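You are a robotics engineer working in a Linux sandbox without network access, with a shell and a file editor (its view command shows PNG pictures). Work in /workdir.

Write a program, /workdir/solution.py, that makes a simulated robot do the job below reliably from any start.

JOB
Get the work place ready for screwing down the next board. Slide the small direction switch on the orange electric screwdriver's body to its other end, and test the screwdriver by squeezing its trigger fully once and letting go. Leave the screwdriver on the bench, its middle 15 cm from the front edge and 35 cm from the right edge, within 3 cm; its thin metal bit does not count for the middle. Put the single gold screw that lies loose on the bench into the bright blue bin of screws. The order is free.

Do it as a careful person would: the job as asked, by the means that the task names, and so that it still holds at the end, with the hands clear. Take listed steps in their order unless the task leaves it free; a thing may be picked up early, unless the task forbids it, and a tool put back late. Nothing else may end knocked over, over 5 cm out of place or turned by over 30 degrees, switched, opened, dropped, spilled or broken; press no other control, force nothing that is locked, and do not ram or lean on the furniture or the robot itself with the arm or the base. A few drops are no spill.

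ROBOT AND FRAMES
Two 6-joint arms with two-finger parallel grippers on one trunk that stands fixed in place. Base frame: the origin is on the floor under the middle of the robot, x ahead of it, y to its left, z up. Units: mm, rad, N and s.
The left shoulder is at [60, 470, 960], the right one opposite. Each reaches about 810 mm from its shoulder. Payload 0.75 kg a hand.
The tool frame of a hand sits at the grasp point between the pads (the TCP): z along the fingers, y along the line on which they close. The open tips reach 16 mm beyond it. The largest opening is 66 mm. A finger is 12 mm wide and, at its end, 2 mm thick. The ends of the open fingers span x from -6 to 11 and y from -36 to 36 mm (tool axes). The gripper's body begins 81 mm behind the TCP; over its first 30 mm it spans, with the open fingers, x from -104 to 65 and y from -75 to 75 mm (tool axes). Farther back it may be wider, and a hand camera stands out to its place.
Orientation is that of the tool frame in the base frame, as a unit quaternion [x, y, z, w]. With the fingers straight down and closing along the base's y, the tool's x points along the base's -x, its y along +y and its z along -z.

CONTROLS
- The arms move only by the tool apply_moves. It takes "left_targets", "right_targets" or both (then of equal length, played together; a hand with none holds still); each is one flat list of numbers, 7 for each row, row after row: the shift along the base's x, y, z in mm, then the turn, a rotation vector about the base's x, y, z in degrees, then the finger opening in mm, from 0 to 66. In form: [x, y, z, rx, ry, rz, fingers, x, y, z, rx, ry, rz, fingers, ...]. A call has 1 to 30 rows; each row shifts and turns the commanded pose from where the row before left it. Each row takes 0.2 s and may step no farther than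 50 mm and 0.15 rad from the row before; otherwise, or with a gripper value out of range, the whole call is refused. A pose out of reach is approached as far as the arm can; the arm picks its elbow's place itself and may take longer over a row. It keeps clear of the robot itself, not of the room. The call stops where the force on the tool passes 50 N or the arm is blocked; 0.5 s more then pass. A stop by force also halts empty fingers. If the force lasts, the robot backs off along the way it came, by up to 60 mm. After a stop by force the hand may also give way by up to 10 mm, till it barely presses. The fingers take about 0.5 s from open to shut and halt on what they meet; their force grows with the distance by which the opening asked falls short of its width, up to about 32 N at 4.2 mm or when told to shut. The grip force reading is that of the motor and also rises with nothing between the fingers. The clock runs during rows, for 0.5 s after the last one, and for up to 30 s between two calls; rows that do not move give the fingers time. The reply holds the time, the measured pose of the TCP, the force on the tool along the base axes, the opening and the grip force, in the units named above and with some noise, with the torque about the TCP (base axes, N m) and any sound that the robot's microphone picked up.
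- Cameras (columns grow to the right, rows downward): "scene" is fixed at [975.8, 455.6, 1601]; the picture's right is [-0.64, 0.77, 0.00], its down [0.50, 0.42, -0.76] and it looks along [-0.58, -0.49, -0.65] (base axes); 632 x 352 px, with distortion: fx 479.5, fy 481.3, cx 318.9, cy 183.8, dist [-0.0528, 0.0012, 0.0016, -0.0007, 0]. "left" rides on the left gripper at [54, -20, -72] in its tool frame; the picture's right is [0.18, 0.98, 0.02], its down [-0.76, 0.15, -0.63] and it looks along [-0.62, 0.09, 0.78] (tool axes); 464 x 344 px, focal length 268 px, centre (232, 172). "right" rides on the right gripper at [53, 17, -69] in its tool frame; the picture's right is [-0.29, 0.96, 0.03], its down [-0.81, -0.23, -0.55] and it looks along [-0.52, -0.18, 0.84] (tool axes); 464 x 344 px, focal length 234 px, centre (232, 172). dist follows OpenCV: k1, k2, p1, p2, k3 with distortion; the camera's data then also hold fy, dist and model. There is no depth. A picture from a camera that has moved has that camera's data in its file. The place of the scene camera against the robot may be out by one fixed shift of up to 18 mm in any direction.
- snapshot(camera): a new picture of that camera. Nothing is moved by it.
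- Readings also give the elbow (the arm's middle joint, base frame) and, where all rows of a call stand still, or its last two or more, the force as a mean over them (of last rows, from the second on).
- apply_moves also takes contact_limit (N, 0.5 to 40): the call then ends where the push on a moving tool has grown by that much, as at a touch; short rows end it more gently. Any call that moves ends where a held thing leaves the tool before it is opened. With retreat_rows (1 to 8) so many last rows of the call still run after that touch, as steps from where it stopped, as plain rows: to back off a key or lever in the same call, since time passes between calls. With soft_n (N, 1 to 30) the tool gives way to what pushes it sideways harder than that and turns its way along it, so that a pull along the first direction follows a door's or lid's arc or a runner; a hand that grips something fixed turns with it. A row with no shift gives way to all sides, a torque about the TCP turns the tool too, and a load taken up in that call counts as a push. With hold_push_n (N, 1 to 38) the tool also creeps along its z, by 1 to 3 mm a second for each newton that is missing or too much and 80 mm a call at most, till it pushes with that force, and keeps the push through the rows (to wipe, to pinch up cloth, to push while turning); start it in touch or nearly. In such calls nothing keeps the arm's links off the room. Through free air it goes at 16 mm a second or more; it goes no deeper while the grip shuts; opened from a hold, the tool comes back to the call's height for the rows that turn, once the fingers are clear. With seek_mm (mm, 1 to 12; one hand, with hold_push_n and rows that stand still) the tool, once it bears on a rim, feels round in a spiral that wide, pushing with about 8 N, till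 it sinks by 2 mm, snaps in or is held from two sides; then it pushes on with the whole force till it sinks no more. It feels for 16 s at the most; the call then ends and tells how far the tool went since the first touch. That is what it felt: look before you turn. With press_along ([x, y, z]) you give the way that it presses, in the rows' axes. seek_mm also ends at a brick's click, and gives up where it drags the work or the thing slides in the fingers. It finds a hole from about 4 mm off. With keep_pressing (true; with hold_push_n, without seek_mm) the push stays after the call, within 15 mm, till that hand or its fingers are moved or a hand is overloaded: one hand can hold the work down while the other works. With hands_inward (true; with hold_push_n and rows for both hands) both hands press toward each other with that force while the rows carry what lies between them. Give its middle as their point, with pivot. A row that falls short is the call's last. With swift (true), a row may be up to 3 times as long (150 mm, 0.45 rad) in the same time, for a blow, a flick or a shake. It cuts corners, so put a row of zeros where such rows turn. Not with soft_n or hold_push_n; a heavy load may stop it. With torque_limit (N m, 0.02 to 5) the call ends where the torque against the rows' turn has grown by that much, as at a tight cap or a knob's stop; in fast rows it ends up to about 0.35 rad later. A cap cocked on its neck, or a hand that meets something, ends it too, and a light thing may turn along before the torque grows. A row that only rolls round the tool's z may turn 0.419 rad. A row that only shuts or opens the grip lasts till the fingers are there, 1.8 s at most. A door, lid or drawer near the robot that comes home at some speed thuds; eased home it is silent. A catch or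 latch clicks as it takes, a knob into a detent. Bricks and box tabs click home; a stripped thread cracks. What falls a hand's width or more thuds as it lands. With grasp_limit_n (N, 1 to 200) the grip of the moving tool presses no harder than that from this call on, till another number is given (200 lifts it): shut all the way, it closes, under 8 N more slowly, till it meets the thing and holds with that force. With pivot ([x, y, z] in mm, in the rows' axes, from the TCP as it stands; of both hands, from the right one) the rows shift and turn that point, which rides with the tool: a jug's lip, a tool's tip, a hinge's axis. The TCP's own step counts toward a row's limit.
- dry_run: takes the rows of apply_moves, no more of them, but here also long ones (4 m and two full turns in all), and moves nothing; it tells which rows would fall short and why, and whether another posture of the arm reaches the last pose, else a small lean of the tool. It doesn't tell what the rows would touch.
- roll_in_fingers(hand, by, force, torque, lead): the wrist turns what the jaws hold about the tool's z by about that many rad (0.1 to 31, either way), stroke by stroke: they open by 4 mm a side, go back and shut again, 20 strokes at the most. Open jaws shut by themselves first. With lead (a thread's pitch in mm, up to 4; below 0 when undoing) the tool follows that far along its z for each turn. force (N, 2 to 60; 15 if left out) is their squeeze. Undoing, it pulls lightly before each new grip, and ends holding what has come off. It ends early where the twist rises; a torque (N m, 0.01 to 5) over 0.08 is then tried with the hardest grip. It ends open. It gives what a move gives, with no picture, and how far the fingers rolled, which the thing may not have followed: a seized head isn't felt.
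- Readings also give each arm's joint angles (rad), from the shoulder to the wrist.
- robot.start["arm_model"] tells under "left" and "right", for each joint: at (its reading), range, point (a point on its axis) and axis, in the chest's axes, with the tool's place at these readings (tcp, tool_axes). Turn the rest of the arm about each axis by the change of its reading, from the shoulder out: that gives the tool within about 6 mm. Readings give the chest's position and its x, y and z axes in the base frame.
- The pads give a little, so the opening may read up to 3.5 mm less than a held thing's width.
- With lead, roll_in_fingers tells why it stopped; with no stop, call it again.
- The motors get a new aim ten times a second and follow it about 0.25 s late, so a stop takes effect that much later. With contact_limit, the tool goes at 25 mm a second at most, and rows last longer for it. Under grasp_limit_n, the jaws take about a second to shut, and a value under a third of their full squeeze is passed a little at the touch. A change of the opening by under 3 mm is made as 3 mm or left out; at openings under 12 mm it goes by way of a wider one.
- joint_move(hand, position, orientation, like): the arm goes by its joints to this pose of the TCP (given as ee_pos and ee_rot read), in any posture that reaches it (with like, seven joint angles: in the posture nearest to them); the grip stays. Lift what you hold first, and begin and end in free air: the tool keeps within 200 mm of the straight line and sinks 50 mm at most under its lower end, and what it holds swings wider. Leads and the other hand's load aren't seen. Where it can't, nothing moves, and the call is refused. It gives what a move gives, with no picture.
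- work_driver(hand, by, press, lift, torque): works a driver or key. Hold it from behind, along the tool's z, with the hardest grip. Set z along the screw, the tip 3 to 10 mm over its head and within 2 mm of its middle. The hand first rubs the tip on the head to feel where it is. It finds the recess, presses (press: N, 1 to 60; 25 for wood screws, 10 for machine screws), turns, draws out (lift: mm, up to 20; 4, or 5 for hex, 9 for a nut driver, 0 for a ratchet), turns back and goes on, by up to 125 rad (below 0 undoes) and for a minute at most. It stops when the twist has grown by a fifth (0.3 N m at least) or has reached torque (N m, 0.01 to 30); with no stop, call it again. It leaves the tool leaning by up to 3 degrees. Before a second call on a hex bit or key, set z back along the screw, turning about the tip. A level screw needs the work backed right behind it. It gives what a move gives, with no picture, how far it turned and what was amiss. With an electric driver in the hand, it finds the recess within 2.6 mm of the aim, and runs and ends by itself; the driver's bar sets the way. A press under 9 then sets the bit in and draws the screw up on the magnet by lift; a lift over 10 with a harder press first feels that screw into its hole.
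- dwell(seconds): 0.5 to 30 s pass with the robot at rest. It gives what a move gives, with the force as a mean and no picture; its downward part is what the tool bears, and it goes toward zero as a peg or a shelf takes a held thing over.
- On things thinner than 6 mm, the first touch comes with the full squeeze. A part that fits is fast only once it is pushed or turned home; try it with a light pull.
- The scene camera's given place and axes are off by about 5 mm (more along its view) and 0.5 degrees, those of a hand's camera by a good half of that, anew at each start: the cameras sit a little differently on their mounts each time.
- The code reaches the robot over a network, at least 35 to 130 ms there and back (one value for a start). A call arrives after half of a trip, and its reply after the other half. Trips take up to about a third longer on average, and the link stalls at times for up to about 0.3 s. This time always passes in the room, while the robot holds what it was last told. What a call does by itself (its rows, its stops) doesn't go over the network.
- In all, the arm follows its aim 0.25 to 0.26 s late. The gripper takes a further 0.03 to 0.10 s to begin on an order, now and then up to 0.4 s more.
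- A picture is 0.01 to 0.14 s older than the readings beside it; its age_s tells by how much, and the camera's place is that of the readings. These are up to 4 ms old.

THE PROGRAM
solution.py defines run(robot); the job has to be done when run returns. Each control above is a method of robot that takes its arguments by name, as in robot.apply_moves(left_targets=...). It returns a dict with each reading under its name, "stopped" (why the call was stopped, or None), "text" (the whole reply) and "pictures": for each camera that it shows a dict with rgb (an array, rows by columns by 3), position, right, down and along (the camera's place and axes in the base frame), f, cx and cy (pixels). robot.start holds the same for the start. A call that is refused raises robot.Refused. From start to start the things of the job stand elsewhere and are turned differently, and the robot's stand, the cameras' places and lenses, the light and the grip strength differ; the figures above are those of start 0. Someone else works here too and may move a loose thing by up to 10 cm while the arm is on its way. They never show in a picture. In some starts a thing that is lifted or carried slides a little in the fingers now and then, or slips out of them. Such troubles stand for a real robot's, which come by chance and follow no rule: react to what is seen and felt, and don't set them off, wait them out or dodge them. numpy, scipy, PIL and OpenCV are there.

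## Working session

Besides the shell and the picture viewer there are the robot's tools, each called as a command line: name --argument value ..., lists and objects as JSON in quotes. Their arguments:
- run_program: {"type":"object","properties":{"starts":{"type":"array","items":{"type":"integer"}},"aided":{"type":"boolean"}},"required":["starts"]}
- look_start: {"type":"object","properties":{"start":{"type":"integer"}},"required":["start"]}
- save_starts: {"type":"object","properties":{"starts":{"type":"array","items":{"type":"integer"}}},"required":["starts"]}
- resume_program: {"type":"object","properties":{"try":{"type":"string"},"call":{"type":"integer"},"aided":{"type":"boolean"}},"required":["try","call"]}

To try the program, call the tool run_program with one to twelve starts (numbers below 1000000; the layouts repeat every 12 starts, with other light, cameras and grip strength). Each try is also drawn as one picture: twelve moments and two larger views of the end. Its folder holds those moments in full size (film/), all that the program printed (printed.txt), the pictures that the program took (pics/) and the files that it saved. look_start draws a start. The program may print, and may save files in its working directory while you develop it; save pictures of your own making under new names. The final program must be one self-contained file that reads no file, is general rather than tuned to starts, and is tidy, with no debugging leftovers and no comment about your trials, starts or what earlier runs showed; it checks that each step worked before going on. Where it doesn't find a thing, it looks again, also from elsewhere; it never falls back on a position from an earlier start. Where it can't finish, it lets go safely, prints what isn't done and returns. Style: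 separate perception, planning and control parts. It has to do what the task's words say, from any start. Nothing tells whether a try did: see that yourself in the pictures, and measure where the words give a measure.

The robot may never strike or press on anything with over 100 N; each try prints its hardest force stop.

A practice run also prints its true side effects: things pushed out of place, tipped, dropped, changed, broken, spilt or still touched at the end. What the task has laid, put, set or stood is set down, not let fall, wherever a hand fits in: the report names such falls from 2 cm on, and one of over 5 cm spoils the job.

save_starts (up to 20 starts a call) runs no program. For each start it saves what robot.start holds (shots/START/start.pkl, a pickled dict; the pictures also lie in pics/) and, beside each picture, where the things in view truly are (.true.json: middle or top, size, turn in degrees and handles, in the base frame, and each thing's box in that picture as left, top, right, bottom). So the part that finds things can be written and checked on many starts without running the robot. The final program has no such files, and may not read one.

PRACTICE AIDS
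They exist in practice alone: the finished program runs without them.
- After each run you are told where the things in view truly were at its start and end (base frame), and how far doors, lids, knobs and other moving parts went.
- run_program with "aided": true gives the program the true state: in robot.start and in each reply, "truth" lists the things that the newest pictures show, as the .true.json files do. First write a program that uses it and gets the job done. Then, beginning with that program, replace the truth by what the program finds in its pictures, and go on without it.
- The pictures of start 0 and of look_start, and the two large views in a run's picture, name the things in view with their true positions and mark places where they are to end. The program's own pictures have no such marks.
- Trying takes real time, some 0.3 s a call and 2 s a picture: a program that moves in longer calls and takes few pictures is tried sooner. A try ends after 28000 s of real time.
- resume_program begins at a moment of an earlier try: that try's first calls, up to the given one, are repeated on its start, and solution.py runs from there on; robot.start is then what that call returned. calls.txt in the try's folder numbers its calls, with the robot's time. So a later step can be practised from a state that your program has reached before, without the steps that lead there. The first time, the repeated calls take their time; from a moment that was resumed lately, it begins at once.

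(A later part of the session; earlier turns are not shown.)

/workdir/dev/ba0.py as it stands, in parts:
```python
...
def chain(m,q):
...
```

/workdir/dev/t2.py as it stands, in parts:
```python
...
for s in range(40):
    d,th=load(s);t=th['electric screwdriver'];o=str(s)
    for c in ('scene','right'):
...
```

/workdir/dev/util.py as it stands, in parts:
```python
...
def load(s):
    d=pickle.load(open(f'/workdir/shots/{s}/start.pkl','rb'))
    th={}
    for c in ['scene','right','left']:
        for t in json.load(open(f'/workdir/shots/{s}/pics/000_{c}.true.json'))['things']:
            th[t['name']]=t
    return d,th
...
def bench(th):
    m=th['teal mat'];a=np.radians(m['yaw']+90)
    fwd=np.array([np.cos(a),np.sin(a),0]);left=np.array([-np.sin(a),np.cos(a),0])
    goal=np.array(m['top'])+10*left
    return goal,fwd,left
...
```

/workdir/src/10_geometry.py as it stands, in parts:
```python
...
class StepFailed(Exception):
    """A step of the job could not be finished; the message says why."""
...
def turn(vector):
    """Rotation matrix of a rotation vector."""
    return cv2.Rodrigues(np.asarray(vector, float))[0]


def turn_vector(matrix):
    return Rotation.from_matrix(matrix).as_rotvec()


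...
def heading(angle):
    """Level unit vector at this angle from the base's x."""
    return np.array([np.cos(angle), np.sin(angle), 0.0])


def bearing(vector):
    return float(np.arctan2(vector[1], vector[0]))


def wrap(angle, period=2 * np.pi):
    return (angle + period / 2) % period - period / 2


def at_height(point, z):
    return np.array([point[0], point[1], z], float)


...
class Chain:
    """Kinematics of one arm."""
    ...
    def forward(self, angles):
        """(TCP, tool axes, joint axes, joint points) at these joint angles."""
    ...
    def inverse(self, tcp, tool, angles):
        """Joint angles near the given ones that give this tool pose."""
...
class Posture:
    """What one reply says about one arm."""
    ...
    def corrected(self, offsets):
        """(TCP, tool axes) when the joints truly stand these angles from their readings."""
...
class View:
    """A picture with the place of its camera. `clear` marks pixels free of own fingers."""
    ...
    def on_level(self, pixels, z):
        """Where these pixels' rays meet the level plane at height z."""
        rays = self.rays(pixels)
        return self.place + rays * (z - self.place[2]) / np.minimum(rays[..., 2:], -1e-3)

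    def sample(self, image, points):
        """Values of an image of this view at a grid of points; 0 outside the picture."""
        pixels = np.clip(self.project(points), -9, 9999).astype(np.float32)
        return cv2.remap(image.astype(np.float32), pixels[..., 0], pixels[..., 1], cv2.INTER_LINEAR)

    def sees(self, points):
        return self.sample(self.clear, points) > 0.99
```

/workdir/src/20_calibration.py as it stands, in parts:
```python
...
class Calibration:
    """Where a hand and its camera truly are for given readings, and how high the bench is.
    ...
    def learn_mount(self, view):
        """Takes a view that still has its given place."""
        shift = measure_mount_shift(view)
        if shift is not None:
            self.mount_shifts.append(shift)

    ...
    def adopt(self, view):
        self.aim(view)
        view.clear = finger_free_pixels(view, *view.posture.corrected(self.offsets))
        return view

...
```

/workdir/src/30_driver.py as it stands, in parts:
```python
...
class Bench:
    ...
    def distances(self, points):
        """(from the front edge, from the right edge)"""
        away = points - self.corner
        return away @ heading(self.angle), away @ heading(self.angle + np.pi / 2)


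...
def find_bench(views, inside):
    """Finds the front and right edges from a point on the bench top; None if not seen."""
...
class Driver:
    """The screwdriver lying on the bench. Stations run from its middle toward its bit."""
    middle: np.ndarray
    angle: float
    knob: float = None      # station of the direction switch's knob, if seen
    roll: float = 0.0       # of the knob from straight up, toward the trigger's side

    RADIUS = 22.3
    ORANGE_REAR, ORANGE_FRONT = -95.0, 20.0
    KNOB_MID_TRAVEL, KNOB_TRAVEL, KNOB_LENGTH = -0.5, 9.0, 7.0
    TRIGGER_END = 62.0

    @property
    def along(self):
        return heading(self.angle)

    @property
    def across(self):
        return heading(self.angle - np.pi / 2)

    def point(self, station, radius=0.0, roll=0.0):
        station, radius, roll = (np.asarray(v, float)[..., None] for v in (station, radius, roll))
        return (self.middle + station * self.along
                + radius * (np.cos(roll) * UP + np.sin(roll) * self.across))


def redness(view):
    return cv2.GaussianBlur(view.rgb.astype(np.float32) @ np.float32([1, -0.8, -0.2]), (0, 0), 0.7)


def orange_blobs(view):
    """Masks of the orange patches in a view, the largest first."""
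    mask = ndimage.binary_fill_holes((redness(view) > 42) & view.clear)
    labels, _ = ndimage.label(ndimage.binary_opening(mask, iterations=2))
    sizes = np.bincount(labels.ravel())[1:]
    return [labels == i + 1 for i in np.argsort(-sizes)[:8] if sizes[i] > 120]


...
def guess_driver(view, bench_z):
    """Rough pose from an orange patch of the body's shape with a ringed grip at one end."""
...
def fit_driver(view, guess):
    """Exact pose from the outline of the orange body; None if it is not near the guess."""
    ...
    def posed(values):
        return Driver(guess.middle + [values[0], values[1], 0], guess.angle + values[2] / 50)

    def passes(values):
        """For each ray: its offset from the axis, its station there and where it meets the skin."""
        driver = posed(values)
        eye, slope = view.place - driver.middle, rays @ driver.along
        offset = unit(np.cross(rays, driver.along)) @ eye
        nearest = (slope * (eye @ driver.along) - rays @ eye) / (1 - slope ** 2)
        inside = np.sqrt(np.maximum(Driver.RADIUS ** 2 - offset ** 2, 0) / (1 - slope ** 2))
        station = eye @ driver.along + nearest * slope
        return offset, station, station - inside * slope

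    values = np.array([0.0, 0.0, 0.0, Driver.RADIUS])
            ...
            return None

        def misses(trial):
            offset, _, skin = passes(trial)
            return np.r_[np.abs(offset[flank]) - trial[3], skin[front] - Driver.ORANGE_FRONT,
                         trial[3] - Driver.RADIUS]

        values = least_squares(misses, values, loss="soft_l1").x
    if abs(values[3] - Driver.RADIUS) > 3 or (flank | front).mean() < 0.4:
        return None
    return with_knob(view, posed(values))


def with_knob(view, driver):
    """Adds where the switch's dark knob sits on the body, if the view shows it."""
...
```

```bash
cd /workdir; cat > dev/t3.py <<'E'
import pickle,time,glob,sys
exec(''.join(open(f).read() for f in sorted(glob.glob('/workdir/src/[1-3]*.py'))))
out=[]
for run,ix in (('004_start0',(8,17)),('004_start7',(1,8))):
  L=pickle.load(open(f'/workdir/runs/{run}/log.pkl','rb'));h='right'
  ch=Chain(L[0],h);V=[View(r['pictures'][h],Posture(r,h,ch)) for r in L if h in r['pictures']]
  cal=Calibration(V[0],780);cal.learn_mount(V[0])
  for i in ix:
    v=cal.adopt(V[i]);o=cv2.applyColorMap(np.clip(redness(v)*2+40,0,255).astype(np.uint8),cv2.COLORMAP_JET)[...,::-1].copy();o[~v.clear]//=2
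    im=v.rgb.copy()
    for b in orange_blobs(v): im[b&~ndimage.binary_erosion(b)]=(0,255,0)
    out.append(np.vstack([im[:250],o[:250]]))
cv2.imwrite('/workdir/pics/a.png',np.hstack(out)[...,::-1])
E
python3 dev/t3.py
```

```text
(no output)
```

View /workdir/pics/a.png

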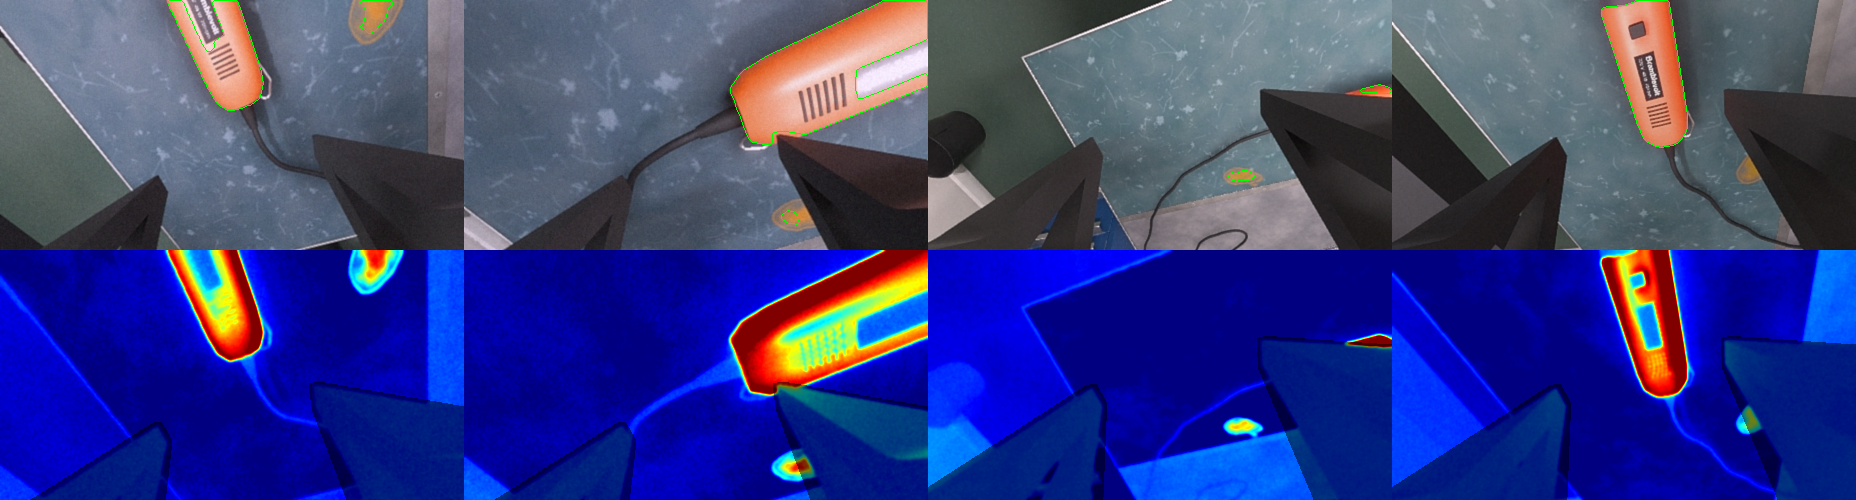

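```bash
cd /workdir; python3 - <<'E'
s=open('src/30_driver.py').read()
s=s.replace('''    if abs(values[3] - Driver.RADIUS) > 3 or (flank | front).mean() < 0.4:
        return None
    return with_knob(view, posed(values))
''','''    driver = posed(values)
    collar = driver.point(Driver.ORANGE_FRONT + np.arange(4.0, 10)[None], Driver.RADIUS,
                          np.linspace(-0.5, 0.5, 9)[:, None])
    grey = view.sees(collar) & (view.sample(blob, collar) < 0.5)
    if abs(values[3] - Driver.RADIUS) > 3 or (flank | front).mean() < 0.35 or grey.mean() < 0.8:
        return None
    return with_knob(view, driver)
''')
open('src/30_driver.py','w').write(s)
E
cat > src/50_planning.py <<'E'
# ======================================================================== planning

def hand_axes(yaw, nod=0.0, rock=0.0):
    """Tool axes with the fingers down and the camera looking toward `yaw`. `nod` makes the
    camera look more steeply down; `rock` lifts the finger on the tool's +y side."""
    return Rotation.from_euler("ZXY", [yaw, rock, nod]).as_matrix() @ FINGERS_DOWN


def reaches(chain, tip, tool):
    to_wrist = tip - chain.hand_length * tool[:, 2] - chain.shoulder
    twist = wrap(bearing(tool[:, 1]) - np.pi / 2 - bearing(to_wrist))
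    return (np.linalg.norm(to_wrist) < 0.96 * chain.span and np.hypot(*to_wrist[:2]) > 150
            and abs(twist) < 2.7)


def leaned_into_reach(chain, tip, tool):
    """The tool axes with the least outward lean that lets the arm reach; None if none does."""
    hinge = heading(bearing(tip - chain.shoulder) - np.pi / 2)
    leaned = (turn(hinge * lean) @ tool for lean in np.radians(np.arange(0, 41, 2)))
    return next((axes for axes in leaned if reaches(chain, tip, axes)), None)


def pulled_into_reach(chain, tip, tool):
    """A point near `tip`, at its height, that the arm reaches with these tool axes."""
    easy = at_height(chain.shoulder + 330 * heading(bearing(tip - chain.shoulder)), tip[2])
    nearer = (tip + share * (easy - tip) for share in np.linspace(0, 1, 41))
    return next((point for point in nearer if reaches(chain, point, tool)), easy)


def viewpoint(chain, target, height, yaw=0.0, nod=0.0):
    """(tip, tool) from which `target` shows in the clear part of the hand camera's picture."""
    tool = hand_axes(yaw, nod)
    sight = tool @ [-0.27, 0.0, 1.0]
    camera = target - sight * (height + 86) / -sight[2]
    return pulled_into_reach(chain, camera + tool @ [-47.0, 0.0, 86.0], tool), tool


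def straight_path(chain, start, end, stride):
    """Poses (tip, tool) on a straight line; the wrist turns the way that its range allows."""
    def twist_and_lean(tip, tool):
        facing = bearing(tip - chain.shoulder)
        yaw = facing + wrap(bearing(tool[:, 1]) - np.pi / 2 - facing)
        return np.r_[tip, yaw, turn_vector(tool @ hand_axes(yaw).T)]

    first, last = twist_and_lean(*start), twist_and_lean(*end)
    way = last - first
    count = max(np.linalg.norm(way[:3]) / stride, (abs(way[3]) + np.linalg.norm(way[4:])) / 0.12, 1)
    between = np.linspace(first, last, int(np.ceil(count)) + 1)
    return [(p[:3], turn(p[4:]) @ hand_axes(p[3])) for p in between]


E
cat > src/60_control.py <<'E'
# ======================================================================== control

class Arm:
    """Moves one hand by its true pose. The joints stick, so every move is a step from where
    the hand is found to be, and exact places are come at from above."""

    def __init__(self, robot, side, bench_guess):
        self.robot, self.side = robot, side
        self.chain = Chain(robot.start, side)
        self.posture = Posture(robot.start, side, self.chain)
        self.opening = WIDE_OPEN
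        first = View(robot.start["pictures"][side], self.posture)
        self.calibration = Calibration(first, bench_guess)
        self.calibration.learn_mount(first)

    @property
    def pose(self):
        """True (tip, tool axes)."""
        tcp, tool = self.posture.corrected(self.calibration.offsets)
        return tcp + tool @ TIP, tool

    @property
    def tip(self):
        return self.pose[0]

    @property
    def bench_z(self):
        return self.calibration.bench_z

    def look(self, learn=False):
        view = View(self.robot.snapshot(camera=self.side)["pictures"][self.side], self.posture)
        if learn:
            self.calibration.learn_mount(view)
        return self.calibration.adopt(view)

    def _send(self, steps, **options):
        rows = [float(v) for step in steps for v in step] + [0.0] * 6 + [float(self.opening)]
        reply = self.robot.apply_moves(**{self.side + "_targets": rows}, **options)
        self.posture = Posture(reply, self.side, self.chain)
        return reply

    def _follow(self, angle_path):
        """Shifts the command as the tool shifts along these joint readings; True if unhindered."""
        poses = [self.chain.forward(angles) for angles in angle_path]
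        steps = [np.r_[b[0] - a[0], np.degrees(turn_vector(b[1] @ a[1].T)), self.opening]
                 for a, b in zip(poses, poses[1:])]
        return all(self._send(steps[i:i + 29])["stopped"] is None for i in range(0, len(steps), 29))

    def move(self, tip, tool=None, stride=30.0):
        """One straight move, `stride` mm a row; True if unhindered."""
        now, offsets = self.pose, self.calibration.offsets
        angles, angle_path = self.posture.angles + offsets, []
        for point, axes in straight_path(self.chain, now, (tip, now[1] if tool is None else tool), stride):
            angles = self.chain.inverse(point - axes @ TIP, axes, angles)
            angle_path.append(angles - offsets)
        return self._follow(angle_path)

    def rise_to(self, z):
        """Straight up. The shoulder's slack is taken up first, or the tip would drag inward."""
        start, tool = self.pose
        if start[2] < z - 5:
            self._follow([self.posture.angles, self.posture.angles - [0, 0.03, 0, 0, 0, 0]])
        for _ in range(4):
            if self.tip[2] < z - 5:
                self.move(pulled_into_reach(self.chain, at_height(start, z), tool), tool, 15)

    def travel(self, tip, tool, clearance=110.0):
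        """To a pose, by a way that keeps the tip this high over the bench."""
        cruise = self.bench_z + clearance
        self.rise_to(cruise)
        if not self.move(at_height(tip, max(tip[2], cruise)), tool):
            raise StepFailed(f"the {self.side} arm was stopped on its way")
        if tip[2] < cruise:
            self.lower_to(tip, tool)

    def lower_to(self, tip, tool):
        """Down in shrinking steps that also steer; stops early if the hand meets something."""
        free_push = None
        for _ in range(12):
            z = self.tip[2]
            if z - tip[2] < 1:
                return True
            drop = min(z - tip[2], max(0.55 * (z - tip[2]), 5))
            self.move(at_height(tip, z - drop), tool, 12)
            if self.tip[2] < z - 0.6 * drop:
                free_push = self.posture.force[2]
            elif self.posture.force[2] > (20 if free_push is None else free_push + 7):
                return False
        return False

    def touch_down(self, tip, tool, push):
        """Down onto a surface expected at `tip`, till the hand bears on it with `push` N."""
        if not self.lower_to(tip + 5 * UP, tool):
            return False
        free_push, moving_z = self.posture.force[2], self.tip[2]
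        for _ in range(30):
            z = self.tip[2]
            steer = z > tip[2] + 2.5 and z <= moving_z
            self.move(at_height(tip if steer else self.tip, z - 1.5), tool if steer else None)
            if self.tip[2] < z - 1:
                free_push, moving_z = (free_push + self.posture.force[2]) / 2, self.tip[2]
            elif self.posture.force[2] > free_push + push:
                return True
            if self.tip[2] < tip[2] - 10:
                break
        return False

    def set_fingers(self, opening, squeeze=200.0, rate=WIDE_OPEN):
        """Opens or shuts by `rate` mm a row, pressing with at most `squeeze` N."""
        count = int(np.clip(np.ceil(abs(opening - self.opening) / rate), 1, 24))
        widths = list(np.linspace(self.opening, opening, count + 1)[1:]) + [opening] * 4
        self.opening = opening
        return self._send([[0] * 6 + [width] for width in widths], grasp_limit_n=squeeze)


E
cat > dev/logger.py <<'E'


# ---- development logger
import pickle as _pk, traceback as _tb, builtins as _b
np.set_printoptions(precision=1, suppress=True, linewidth=200)
_out = open('o.txt', 'w')
def print(*a): _b.print(*a, file=_out, flush=True)
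class _Log:
    def __init__(s, robot): s.r = robot; s.start = robot.start; s.Refused = robot.Refused; s.log = [('start', {}, robot.start)]; s.truth = {}
    def __getattr__(s, n):
        def f(**k):
            r = getattr(s.r, n)(**k); s.log.append((n, k, r))
            s.truth = {t['name']: t for t in r.get('truth', [])}
            if r['stopped']: print('STOP', len(s.log) - 1, r['stopped'])
            for l in r['text'].split('\n'):
                if n == 'apply_moves' and not l.startswith(('left', 'right', 'clock', 'chest', 'stopped')): print('TEXT', len(s.log) - 1, l)
            return r
        return f
_run = run
def run(robot):
    global LOG
    LOG = _Log(robot)
    try: _run(LOG)
    except Exception: print(_tb.format_exc()); _b.print('EXCEPTION')
    finally: _pk.dump(LOG.log, open('log.pkl', 'wb'))
E
cat > dev/exp1.py <<'E'
def T():
    t=LOG.truth;d=t.get('electric screwdriver',{})
    return 'truth',d.get('centre'),d.get('yaw'),d.get('tilt'),'sw',t.get('direction switch',{}).get('now'),'tr',t.get('screwdriver trigger',{}).get('now')
def run(robot):
    L=Arm(robot,'left',780);A=Arm(robot,'right',780)
    L.travel(L.chain.shoulder+[280,-40,60],hand_axes(0))
    g=guess_driver(View(robot.start['pictures']['right']),780) or guess_driver(View(robot.start['pictures']['scene']),780)
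    c=at_height(g.middle,780);V=[]
    for off,h,yaw,nod in (((0,0),260,0,15),((-110,-230),260,0,15),((-60,-250),220,-70,0),((0,0),150,-70,0),((0,0),110,0,0)):
        A.travel(*viewpoint(A.chain,c+np.r_[off,0],h,np.radians(yaw),np.radians(nod)));V.append(A.look(True))
    print(A.calibration.fit(V,c+[0,-80,0]),np.degrees(A.calibration.errors[:9]),A.bench_z)
    b=find_bench(V,at_height(c,A.bench_z));d=fit_driver(V[-1],guess_driver(V[-1],A.bench_z));print(b,d,T())
    def see(d,t):
        e=fit_driver(A.look(),d);print(t,len(LOG.log)-1,'tip',A.tip-d.middle,'op',A.posture.opening,A.posture.force,e and (e.middle,np.r_[np.degrees(e.angle),e.knob or -99,np.degrees(e.roll)]),*T());return e or d
    goal=b.point(150,350)
    tool=hand_axes(d.angle+np.pi)
    A.travel(d.point(-3,45),tool);d=see(d,'hover')
    A.lower_to(d.point(-3,-10),tool);see(d,'down')
    A.set_fingers(0);see(d,'grip')
    p=A.tip;A.rise_to(p[2]+20);see(d,'lift')
    q=at_height(goal+p-d.middle,p[2]);A.move(q+20*UP,tool,15);d=replace(d,middle=at_height(goal,d.middle[2]));see(d,'carried')
    A.lower_to(q,tool);see(d,'set')
    A.set_fingers(66,rate=10);d=see(d,'open')
    A.travel(*viewpoint(A.chain,d.point(0),80,d.angle-np.pi/2));d=see(d,'look')
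    tool=hand_axes(d.angle-np.pi/2,0,np.radians(2.0));op=36
    A.set_fingers(op)
    p=d.point(d.knob+3.5+4-op/2,22.3+.6)
    A.lower_to(p+25*UP,tool);d=see(d,'hover');p=d.point(d.knob+3.5+4-op/2,22.3+.6)
    print(A.touch_down(p,tool,5));see(d,'touch')
    for o in (32,28,24,20,16):
        r=A.set_fingers(o,15);see(d,'close %s'%r['right_grasp_force'])
    A.set_fingers(A.posture.opening+3)
    A.travel(*viewpoint(A.chain,d.point(0),80,d.angle-np.pi/2));A.set_fingers(66);d=see(d,'look')
    tool=hand_axes(d.angle+np.pi)
    A.travel(d.point(62,45),tool);d=see(d,'hover')
    A.lower_to(d.point(62,-10),tool);see(d,'down')
    A.set_fingers(0);see(d,'grip')
    A.set_fingers(66);see(d,'open')
    A.travel(*viewpoint(A.chain,d.point(0),120,d.angle-np.pi/2));d=see(d,'look');print(b.distances(d.middle))
E
cat > build.sh <<'E'
#!/bin/bash
# usage: build.sh [extra files...]   (dev build when extras are given)
cd /workdir; cat src/*.py "$@" > solution.py; python3 -m py_compile solution.py
E
chmod +x build.sh; ./build.sh dev/exp1.py dev/logger.py
```

```text
(no output)
```

run_program --starts '[2]' --aided true

```text
start 2: the program ran to its end; ended at 64 s after 47 calls; force stops 0; side effects: none; picture: runs/007_start2/film.png
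truly, at the start (base frame, mm): screwdriver trigger middle [528.0, -270.0, 805.0], turned to -0.0 degrees (shut 0.0, open 6.0); electric screwdriver middle [502.0, -316.0, 805.0], turned -94.0 degrees; teal mat top [487.0, -248.0, 783.0], turned -94.0 degrees; thin stray screw middle [427.0, 128.0, 785.0], turned -94.0 degrees; bright blue parts bin middle [538.0, 333.0, 806.0], turned -75.0 degrees; torque ring middle [506.0, -215.0, 805.0], turned to 0.0 degrees (shut -60.0, open 60.0); screwdriver bit middle [509.0, -173.0, 805.0], turned to -0.0 degrees (shut 0.0, open 360.0)
truly, at the end (base frame, mm): direction switch middle [495.0, -230.0, 829.0], slid to 0.0 (shut 0.0, open 9.0); screwdriver trigger middle [524.0, -189.0, 805.0], turned to -0.0 degrees (shut 0.0, open 6.0); electric screwdriver middle [498.0, -234.0, 805.0], turned -95.0 degrees; teal mat top [487.0, -248.0, 783.0], turned -94.0 degrees; thin stray screw middle [427.0, 128.0, 785.0], turned -94.0 degrees; bright blue parts bin middle [538.0, 333.0, 806.0], turned -75.0 degrees; torque ring middle [504.0, -133.0, 805.0], turned to 0.0 degrees (shut -60.0, open 60.0); screwdriver bit middle [508.0, -92.0, 805.0], turned to 0.0 degrees (shut 0.0, open 360.0); screwdriver cord middle [775.0, -502.0, 789.0]
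truly, parts that move: screwdriver trigger turns from 0 (shut) to 6 (open) degrees: -0 at the start, -0 to -0 on the way, -0 at the end; torque ring turns from -60 (shut) to 60 (open) degrees: 0 at the start, 0 to 0 on the way, 0 at the end; screwdriver bit turns from 0 (shut) to 360 (open) degrees: -0 at the start, -0 to -0 on the way, 0 at the end; direction switch slides from 0 (shut) to 9 (open) mm: 0 at the start, 0 to 0 on the way, 0 at the end
EXCEPTION
```

```bash
cd /workdir; cat $(ls -d runs/* | tail -1)/o.txt | sed 's/array//g; s/  */ /g'
```

```text
True [-0. -0.2 0.2 2.7 -0.8 -2.5 -0.4 -0.3 -0. ] 784.0144224933043
Bench(corner=([ 314.6, -568.5, 784. ]), angle=np.float64(-0.06981317007977318)) Driver(middle=([ 498.8, -308.7, 806.3]), angle=np.float64(1.5132500609575028), knob=np.float64(4.875), roll=np.float64(-0.020161290322580645)) ('truth', [502.0, -316.0, 805.0], -94.0, 0, 'sw', 0.0, 'tr', -0.0)
hover 17 tip [ 0.1 -3.3 45.8] op 66.0 [3.1 2.5 5. ] (([ 497.7, -309.6, 806.3]), ([87. , 6.9, 1.7])) truth [502.0, -316.0, 805.0] -94.0 0 sw 0.0 tr -0.0
down 22 tip [ 0. -3.2 -11. ] op 66.0 [3.6 0. 5.2] (([ 497.1, -309.9, 806.3]), ([87. , 6.1, 2.3])) truth [502.0, -316.0, 805.0] -94.0 0 sw 0.0 tr -0.0
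grip 24 tip [ -0.1 -3.2 -11.2] op 43.6 [-4. -2. 3.9] None truth [502.0, -316.0, 805.0] -94.0 0 sw 0.0 tr -0.0
lift 28 tip [ 0.2 -2.8 7.7] op 43.6 [ 1.3 0.4 -15.7] None truth [502.0, -315.0, 824.0] -94.0 0 sw 0.0 tr -0.0
STOP 29 stopped in row 7 (right hand): the held thing left the tool; the commanded pose is now the measured one
carried 30 tip [ 7.9 -0.7 36.6] op 0.0 [-10.6 -5.9 -1.7] (([ 491.9, -228.4, 806.3]), ([87.4, 7.6, 2.3])) truth [498.0, -234.0, 805.0] -95.0 0 sw 0.0 tr -0.0
set 33 tip [ 5.3 -1.4 25.1] op 0.0 [-16.8 -9.6 24.7] None truth [498.0, -234.0, 805.0] -95.0 0 sw -0.0 tr -0.0
open 35 tip [ 1.5 0.1 20.2] op 66.0 [-8.9 -5.3 25. ] (([ 477.7, -225.1, 806.3]), ([ 85.2, -99. , 0. ])) truth [480.0, -232.0, 810.0] -95.0 42 sw -0.0 tr -0.0
look 46 tip [ 0.5 1.6 80.1] op 66.0 [-10.5 -6.1 0.2] None truth [498.0, -234.0, 805.0] -95.0 0 sw 0.0 tr -0.0
Traceback (most recent call last):
 File "solution.py", line 773, in run
 try: _run(LOG)
 ~~~~^^^^^
 File "solution.py", line 738, in run
 p=d.point(d.knob+3.5+4-op/2,22.3+.6)
 ~~~~~~^~~~
TypeError: unsupported operand type(s) for +: 'NoneType' and 'float'
```

```bash
cd /workdir; cat > dev/show.py <<'E'
import sys,pickle,numpy as np,cv2,glob
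run=glob.glob(f'/workdir/runs/{sys.argv[1]}*')[0];L=pickle.load(open(run+'/log.pkl','rb'))
ix=[int(a) for a in sys.argv[2:]] or [i for i,l in enumerate(L) if l[0]=='snapshot']
ims=[]
for i in ix:
    im=list(L[i][2]['pictures'].values())[0]['rgb'];im=cv2.resize(im,(464,344)).copy();cv2.putText(im,str(i),(5,335),0,.7,(255,255,0),2);ims.append(im)
n=4 if len(ims)!=6 and len(ims)>3 else min(3,len(ims))
while len(ims)%n: ims.append(ims[0]*0)
im=np.vstack([np.hstack(ims[i:i+n]) for i in range(0,len(ims),n)])
if len(ims)>4: im=cv2.resize(im,None,fx=.7,fy=.7,interpolation=cv2.INTER_AREA)
cv2.imwrite('/workdir/pics/a.png',im[...,::-1])
E
python3 dev/show.py 007 22 24 28 46; cat runs/007*/calls.txt | sed -n '27,31p'
```

```text
27 38.5 s apply_moves
28 38.6 s snapshot
29 41.4 s apply_moves
30 41.4 s snapshot
31 42.9 s apply_moves
```

View /workdir/pics/a.png

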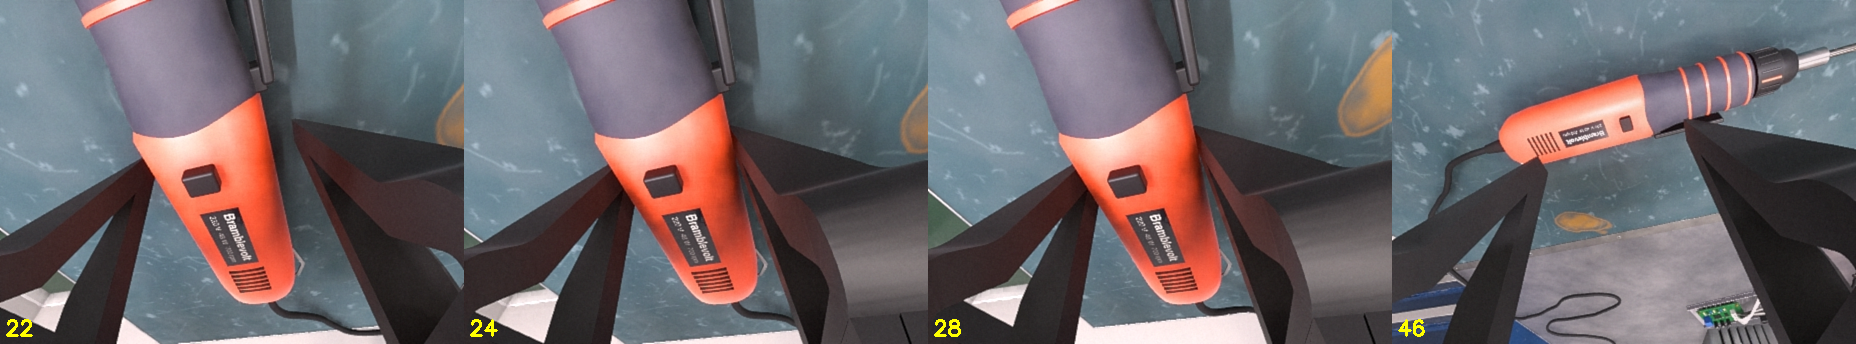

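```bash
cd /workdir; python3 - <<'E'
s=open('dev/exp1.py').read()
s=s.replace("e=fit_driver(A.look(),d);","v=A.look();e=fit_driver(v,d) or fit_driver(v,guess_driver(v,A.bench_z) or d);")
s=s.replace("    A.lower_to(q,tool);see(d,'set')","    if A.posture.opening>30: A.lower_to(q,tool);see(d,'set')")
open('dev/exp1.py','w').write(s)
E
./build.sh dev/exp1.py dev/logger.py; cat > dev/o.sh <<'E'
#!/bin/bash
cd /workdir; n=$(ls runs | tail -1 | cut -d_ -f1); for d in runs/${1:-$n}*; do echo "== $d"; sed 's/array//g; s/np.float64//g; s/[()]//g; s/  */ /g; s/\.0\([],]\)/\1/g; s/\([0-9]\.[0-9][0-9]\)[0-9]*/\1/g' $d/o.txt; done
E
chmod +x dev/o.sh
```

```text
(no output)
```

run_program --starts '[4,7]' --aided true

```text
start 4: the program ran to its end; ended at 131 s after 108 calls; force stops 0; side effects: none; picture: runs/008_start4/film.png
truly, at the start (base frame, mm): screwdriver trigger middle [536.0, -203.0, 795.0], turned to -0.0 degrees (shut 0.0, open 6.0); electric screwdriver middle [515.0, -250.0, 795.0], turned -89.0 degrees; teal mat top [497.0, -230.0, 773.0], turned -89.0 degrees; bright blue parts bin middle [429.0, 285.0, 796.0], turned -59.0 degrees; screwdriver bit middle [509.0, -108.0, 795.0], turned to 0.0 degrees (shut 0.0, open 360.0); torque ring middle [510.0, -149.0, 795.0], turned to -0.0 degrees (shut -60.0, open 60.0)
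truly, at the end (base frame, mm): direction switch middle [489.0, -223.0, 819.0], slid to 9.0 (shut 0.0, open 9.0); screwdriver trigger middle [509.0, -169.0, 795.0], turned to -0.0 degrees (shut 0.0, open 6.0); electric screwdriver middle [492.0, -218.0, 795.0], turned -85.0 degrees; teal mat top [497.0, -230.0, 773.0], turned -89.0 degrees; bright blue parts bin middle [429.0, 285.0, 796.0], turned -59.0 degrees; torque ring middle [479.0, -117.0, 795.0], turned to -0.0 degrees (shut -60.0, open 60.0); screwdriver bit middle [476.0, -76.0, 795.0], turned to -11979.3 degrees (shut 0.0, open 360.0); screwdriver cord middle [815.0, -465.0, 778.0]
truly, parts that move: screwdriver trigger turns from 0 (shut) to 6 (open) degrees: -0 at the start, -0 to 6 on the way, -0 at the end; screwdriver bit turns from 0 (shut) to 360 (open) degrees: 0 at the start, -11979.3 to 0 on the way, -11979.3 at the end; torque ring turns from -60 (shut) to 60 (open) degrees: -0 at the start, -0 to -0 on the way, -0 at the end; direction switch slides from 0 (shut) to 9 (open) mm: 0 at the start, 0 to 9 on the way, 9 at the end; air screwdriver bit turns from 0 (shut) to 360 (open) degrees: 0 at the start, 0 to 0 on the way, 0 at the end

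start 7: the program ran to its end; ended at 4 s after 1 calls; force stops 0; side effects: none; picture: runs/008_start7/film.png
truly, at the start (base frame, mm): direction switch middle [429.0, -135.0, 828.0], slid to 0.0 (shut 0.0, open 9.0); screwdriver trigger middle [452.0, -91.0, 804.0], turned to -0.0 degrees (shut 0.0, open 6.0); electric screwdriver middle [432.0, -139.0, 804.0], turned -87.0 degrees; teal mat top [387.0, -236.0, 782.0], turned -87.0 degrees; thin stray screw middle [282.0, 131.0, 784.0], turned -87.0 degrees; bright blue parts bin middle [309.0, 215.0, 805.0], turned -142.0 degrees; screwdriver bit middle [422.0, 3.0, 804.0], turned to -0.0 degrees (shut 0.0, open 360.0); torque ring middle [424.0, -39.0, 804.0], turned to -0.0 degrees (shut -60.0, open 60.0)
truly, at the end (base frame, mm): direction switch middle [429.0, -135.0, 828.0], slid to 0.0 (shut 0.0, open 9.0); screwdriver trigger middle [452.0, -91.0, 804.0], turned to -0.0 degrees (shut 0.0, open 6.0); electric screwdriver middle [432.0, -139.0, 804.0], turned -87.0 degrees; teal mat top [387.0, -236.0, 782.0], turned -87.0 degrees; thin stray screw middle [282.0, 131.0, 784.0], turned -87.0 degrees; bright blue parts bin middle [309.0, 215.0, 805.0], turned -142.0 degrees; torque ring middle [424.0, -39.0, 804.0], turned to -0.0 degrees (shut -60.0, open 60.0); screwdriver bit middle [422.0, 3.0, 804.0], turned to -0.0 degrees (shut 0.0, open 360.0); power board middle [654.0, 377.0, 821.0], turned -84.0 degrees; aluminium chassis plate middle [676.0, 355.0, 829.0], turned -84.0 degrees
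truly, parts that move: direction switch slides from 0 (shut) to 9 (open) mm: 0 at the start, 0 to 0 on the way, 0 at the end; screwdriver trigger turns from 0 (shut) to 6 (open) degrees: -0 at the start, -0 to -0 on the way, -0 at the end; screwdriver bit turns from 0 (shut) to 360 (open) degrees: -0 at the start, -0 to -0 on the way, -0 at the end; torque ring turns from -60 (shut) to 60 (open) degrees: -0 at the start, -0 to -0 on the way, -0 at the end
EXCEPTION
```

```bash
/workdir/dev/o.sh
```

```text
== runs/008_start4
True [-0. 0.4 -0.5 2. -0.2 -1.5 0.2 0.1 0.1] 771.21
Benchcorner=[ 358.5, -571. , 771.2], angle=0.03 Drivermiddle=[ 512.1, -248.6, 793.5], angle=1.60, knob=8.87, roll=-0.01 'truth', [515, -250, 795], -89, 0, 'sw', 0, 'tr', -0.0
hover 17 tip [-0.1 -3.6 44.8] op 66.0 [5.2 1.8 6.7] None truth [515, -250, 795] -89.0 0 sw 0.0 tr -0.0
down 22 tip [ -1.7 -2.3 -11.2] op 66.0 [-1.2 -1.6 4.4] [ 511.3, -247.1, 793.5], [92.1, 9.1, 1.7] truth [515, -250, 795] -89.0 0 sw 0.0 tr -0.0
grip 24 tip [ -0.8 -2.6 -11.1] op 43.6 [-6.5 -2.6 3.5] [ 508.6, -248.9, 793.5], [94.1, 7.1, 5.8] truth [514, -251, 795] -89.0 1 sw 0.0 tr -0.0
lift 28 tip [ 0.6 -2.5 9.3] op 43.6 [ -1.9 -0.6 -16.1] None truth [516, -251, 816] -89.0 1 sw -0.0 tr -0.0
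carried 30 tip [ 3.7 -4.4 13.4] op 43.6 [ 22.2 10.9 -11.2] None truth [502, -219, 820] -89.0 2 sw 0.0 tr -0.0
set 36 tip [ -1.9 -3.2 -10.5] op 43.6 [-7.6 -4.3 -1.2] [ 490.9, -215.2, 793.5], [93. , 5.9, 2.3] truth [496, -218, 796] -89.0 1 sw 0.0 tr -0.0
open 38 tip [ -1.8 -3.7 -10.5] op 65.7 [4.3 2. 0.4] [ 492.4, -216.8, 793.5], [92.4, 8.6, 1.7] truth [497, -218, 795] -89.0 0 sw 0.0 tr -0.0
look 46 tip [ 1.1 -0.2 76.6] op 65.7 [-12.5 -8.6 -0.5] None truth [497, -218, 795] -89.0 0 sw 0.0 tr -0.0
hover 52 tip [-0.4 -3. 46.9] op 35.7 [ 1.2 -0.5 5. ] None truth [497, -218, 795] -89.0 0 sw 0.0 tr -0.0
True
touch 62 tip [-0.4 -0.5 22.9] op 36.1 [ 2. 0.5 12.7] None truth [497, -218, 795] -89.0 1 sw 0.0 tr -0.0
close 1.7 64 tip [ 0.2 -2.1 22.8] op 32.5 [ 7.5 3.4 15. ] None truth [498, -218, 795] -89.0 1 sw 0.0 tr -0.0
close 5.6 66 tip [ 0.9 -3.5 22.8] op 29.5 [ 5.6 0.8 15.3] None truth [498, -218, 795] -89.0 2 sw 2.4 tr -0.0
close 5.5 68 tip [ 2.3 -4.9 23. ] op 25.9 [ 2.7 -1. 15. ] None truth [499, -217, 795] -89.0 4 sw 5.9 tr -0.0
TEXT 69 heard: click
close 8.8 70 tip [ 3.2 -6.3 23.3] op 22.6 [ 2.3 -1.8 15. ] [ 493.1, -211.8, 793.5], [ 91.9, -99. , 0. ] truth [499, -217, 795] -89.0 4 sw 9.0 tr -0.0
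close 5.1 72 tip [ 2.7 -3.6 23.1] op 17.6 [ 6.6 0.6 14.9] None truth [499, -217, 795] -89.0 4 sw 9.0 tr -0.0
look 84 tip [ 1.9 2.2 79.4] op 66.0 [5.3 3. 1.4] None truth [498, -217, 795] -89.0 0 sw 9.0 tr -0.0
hover 94 tip [-2.8 60.9 44.3] op 66.0 [-5.3 -3.7 2.1] [ 493.8, -210.4, 793.5], [91.8, -2.6, 0.6] truth [498, -217, 795] -89.0 0 sw 9.0 tr -0.0
down 99 tip [ -5.8 61.5 -12. ] op 66.0 [-16.4 -12.2 2.2] [ 493.3, -208.9, 793.5], [91.8, -0.1, 1.2] truth [498, -217, 795] -89.0 0 sw 9.0 tr -0.0
TEXT 100 heard: click
grip 101 tip [ -6.3 61.8 -12.1] op 39.8 [-16.2 -11.6 3.2] [ 487.8, -209.9, 793.5], [94. , -0.4, 2.9] truth [492, -218, 795] -87.0 0 sw 9.0 tr 6.0
open 103 tip [ -6.2 62.7 -11.9] op 65.8 [ 1.4 1.4 -0.3] [ 487. , -210.2, 793.5], [95.9, -0.1, 3.5] truth [492, -218, 795] -85.0 0 sw 9.0 tr -0.0
look 108 tip [ -8.1 4.9 122.3] op 65.8 [20.3 12.7 0.1] None truth [492, -218, 795] -85.0 0 sw 9.0 tr -0.0
149.30, 355.08
== runs/008_start7
Traceback most recent call last:
 File "solution.py", line 773, in run
 try: _runLOG
 ~~~~^^^^^
 File "solution.py", line 719, in run
 c=at_heightg.middle,780;V=[]
 ^^^^^^^^
AttributeError: 'NoneType' object has no attribute 'middle'
```

```bash
cd /workdir; cat > dev/rp.py <<'E'
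import pickle,time,glob,sys,os
exec(''.join(open(f).read() for f in sorted(glob.glob('/workdir/src/*.py'))))
np.set_printoptions(precision=1,suppress=True,linewidth=200,floatmode='fixed',sign=' ')
def replay(run,h='right',n=5):
    d=glob.glob(f'/workdir/runs/{run}*')[0] if not os.path.isdir(f'/workdir/runs/{run}') else f'/workdir/runs/{run}'
    L=pickle.load(open(d+'/log.pkl','rb'));ch=Chain(L[0][2],h);post=Posture(L[0][2],h,ch);V={};TH={}
    v0=View(L[0][2]['pictures'][h],post);cal=Calibration(v0,780)
    for i,(nm,k,r) in enumerate(L):
        if h+'_ee_pos' in r: post=Posture(r,h,ch)
        if nm=='snapshot' and k['camera']==h: V[i]=View(r['pictures'][h],post);TH[i]={t['name']:t for t in r.get('truth',[])}
    S=list(V.values())[:n];cf=d+f'/cal_{h}.pkl'
    if os.path.exists(cf): cal.__dict__.update(pickle.load(open(cf,'rb')))
    else:
        for v in [v0]+S: cal.learn_mount(v)
        cal.fit(S,np.mean([v.on_level([232,80],780) for v in S],0));pickle.dump(cal.__dict__,open(cf,'wb'))
    for v in V.values(): cal.adopt(v)
    return L,cal,V,TH
E
cat > dev/t3.py <<'E'
exec(open('/workdir/dev/rp.py').read())
L,cal,V,TH=replay(sys.argv[1]);out=[]
for i in map(int,sys.argv[2:]):
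    v=V[i];o=cv2.applyColorMap(np.clip(redness(v)*2+40,0,255).astype(np.uint8),cv2.COLORMAP_JET)[...,::-1].copy();o[~v.clear]//=2
    im=v.rgb.copy()
    for b in orange_blobs(v): im[b&~ndimage.binary_erosion(b)]=(0,255,0)
    out.append(np.vstack([im[:250,40:400],o[:250,40:400]]))
cv2.imwrite('/workdir/pics/a.png',np.hstack(out)[...,::-1])
E
python3 dev/t3.py 008_start4 17 46 62 84
```

```text
(no output)
```

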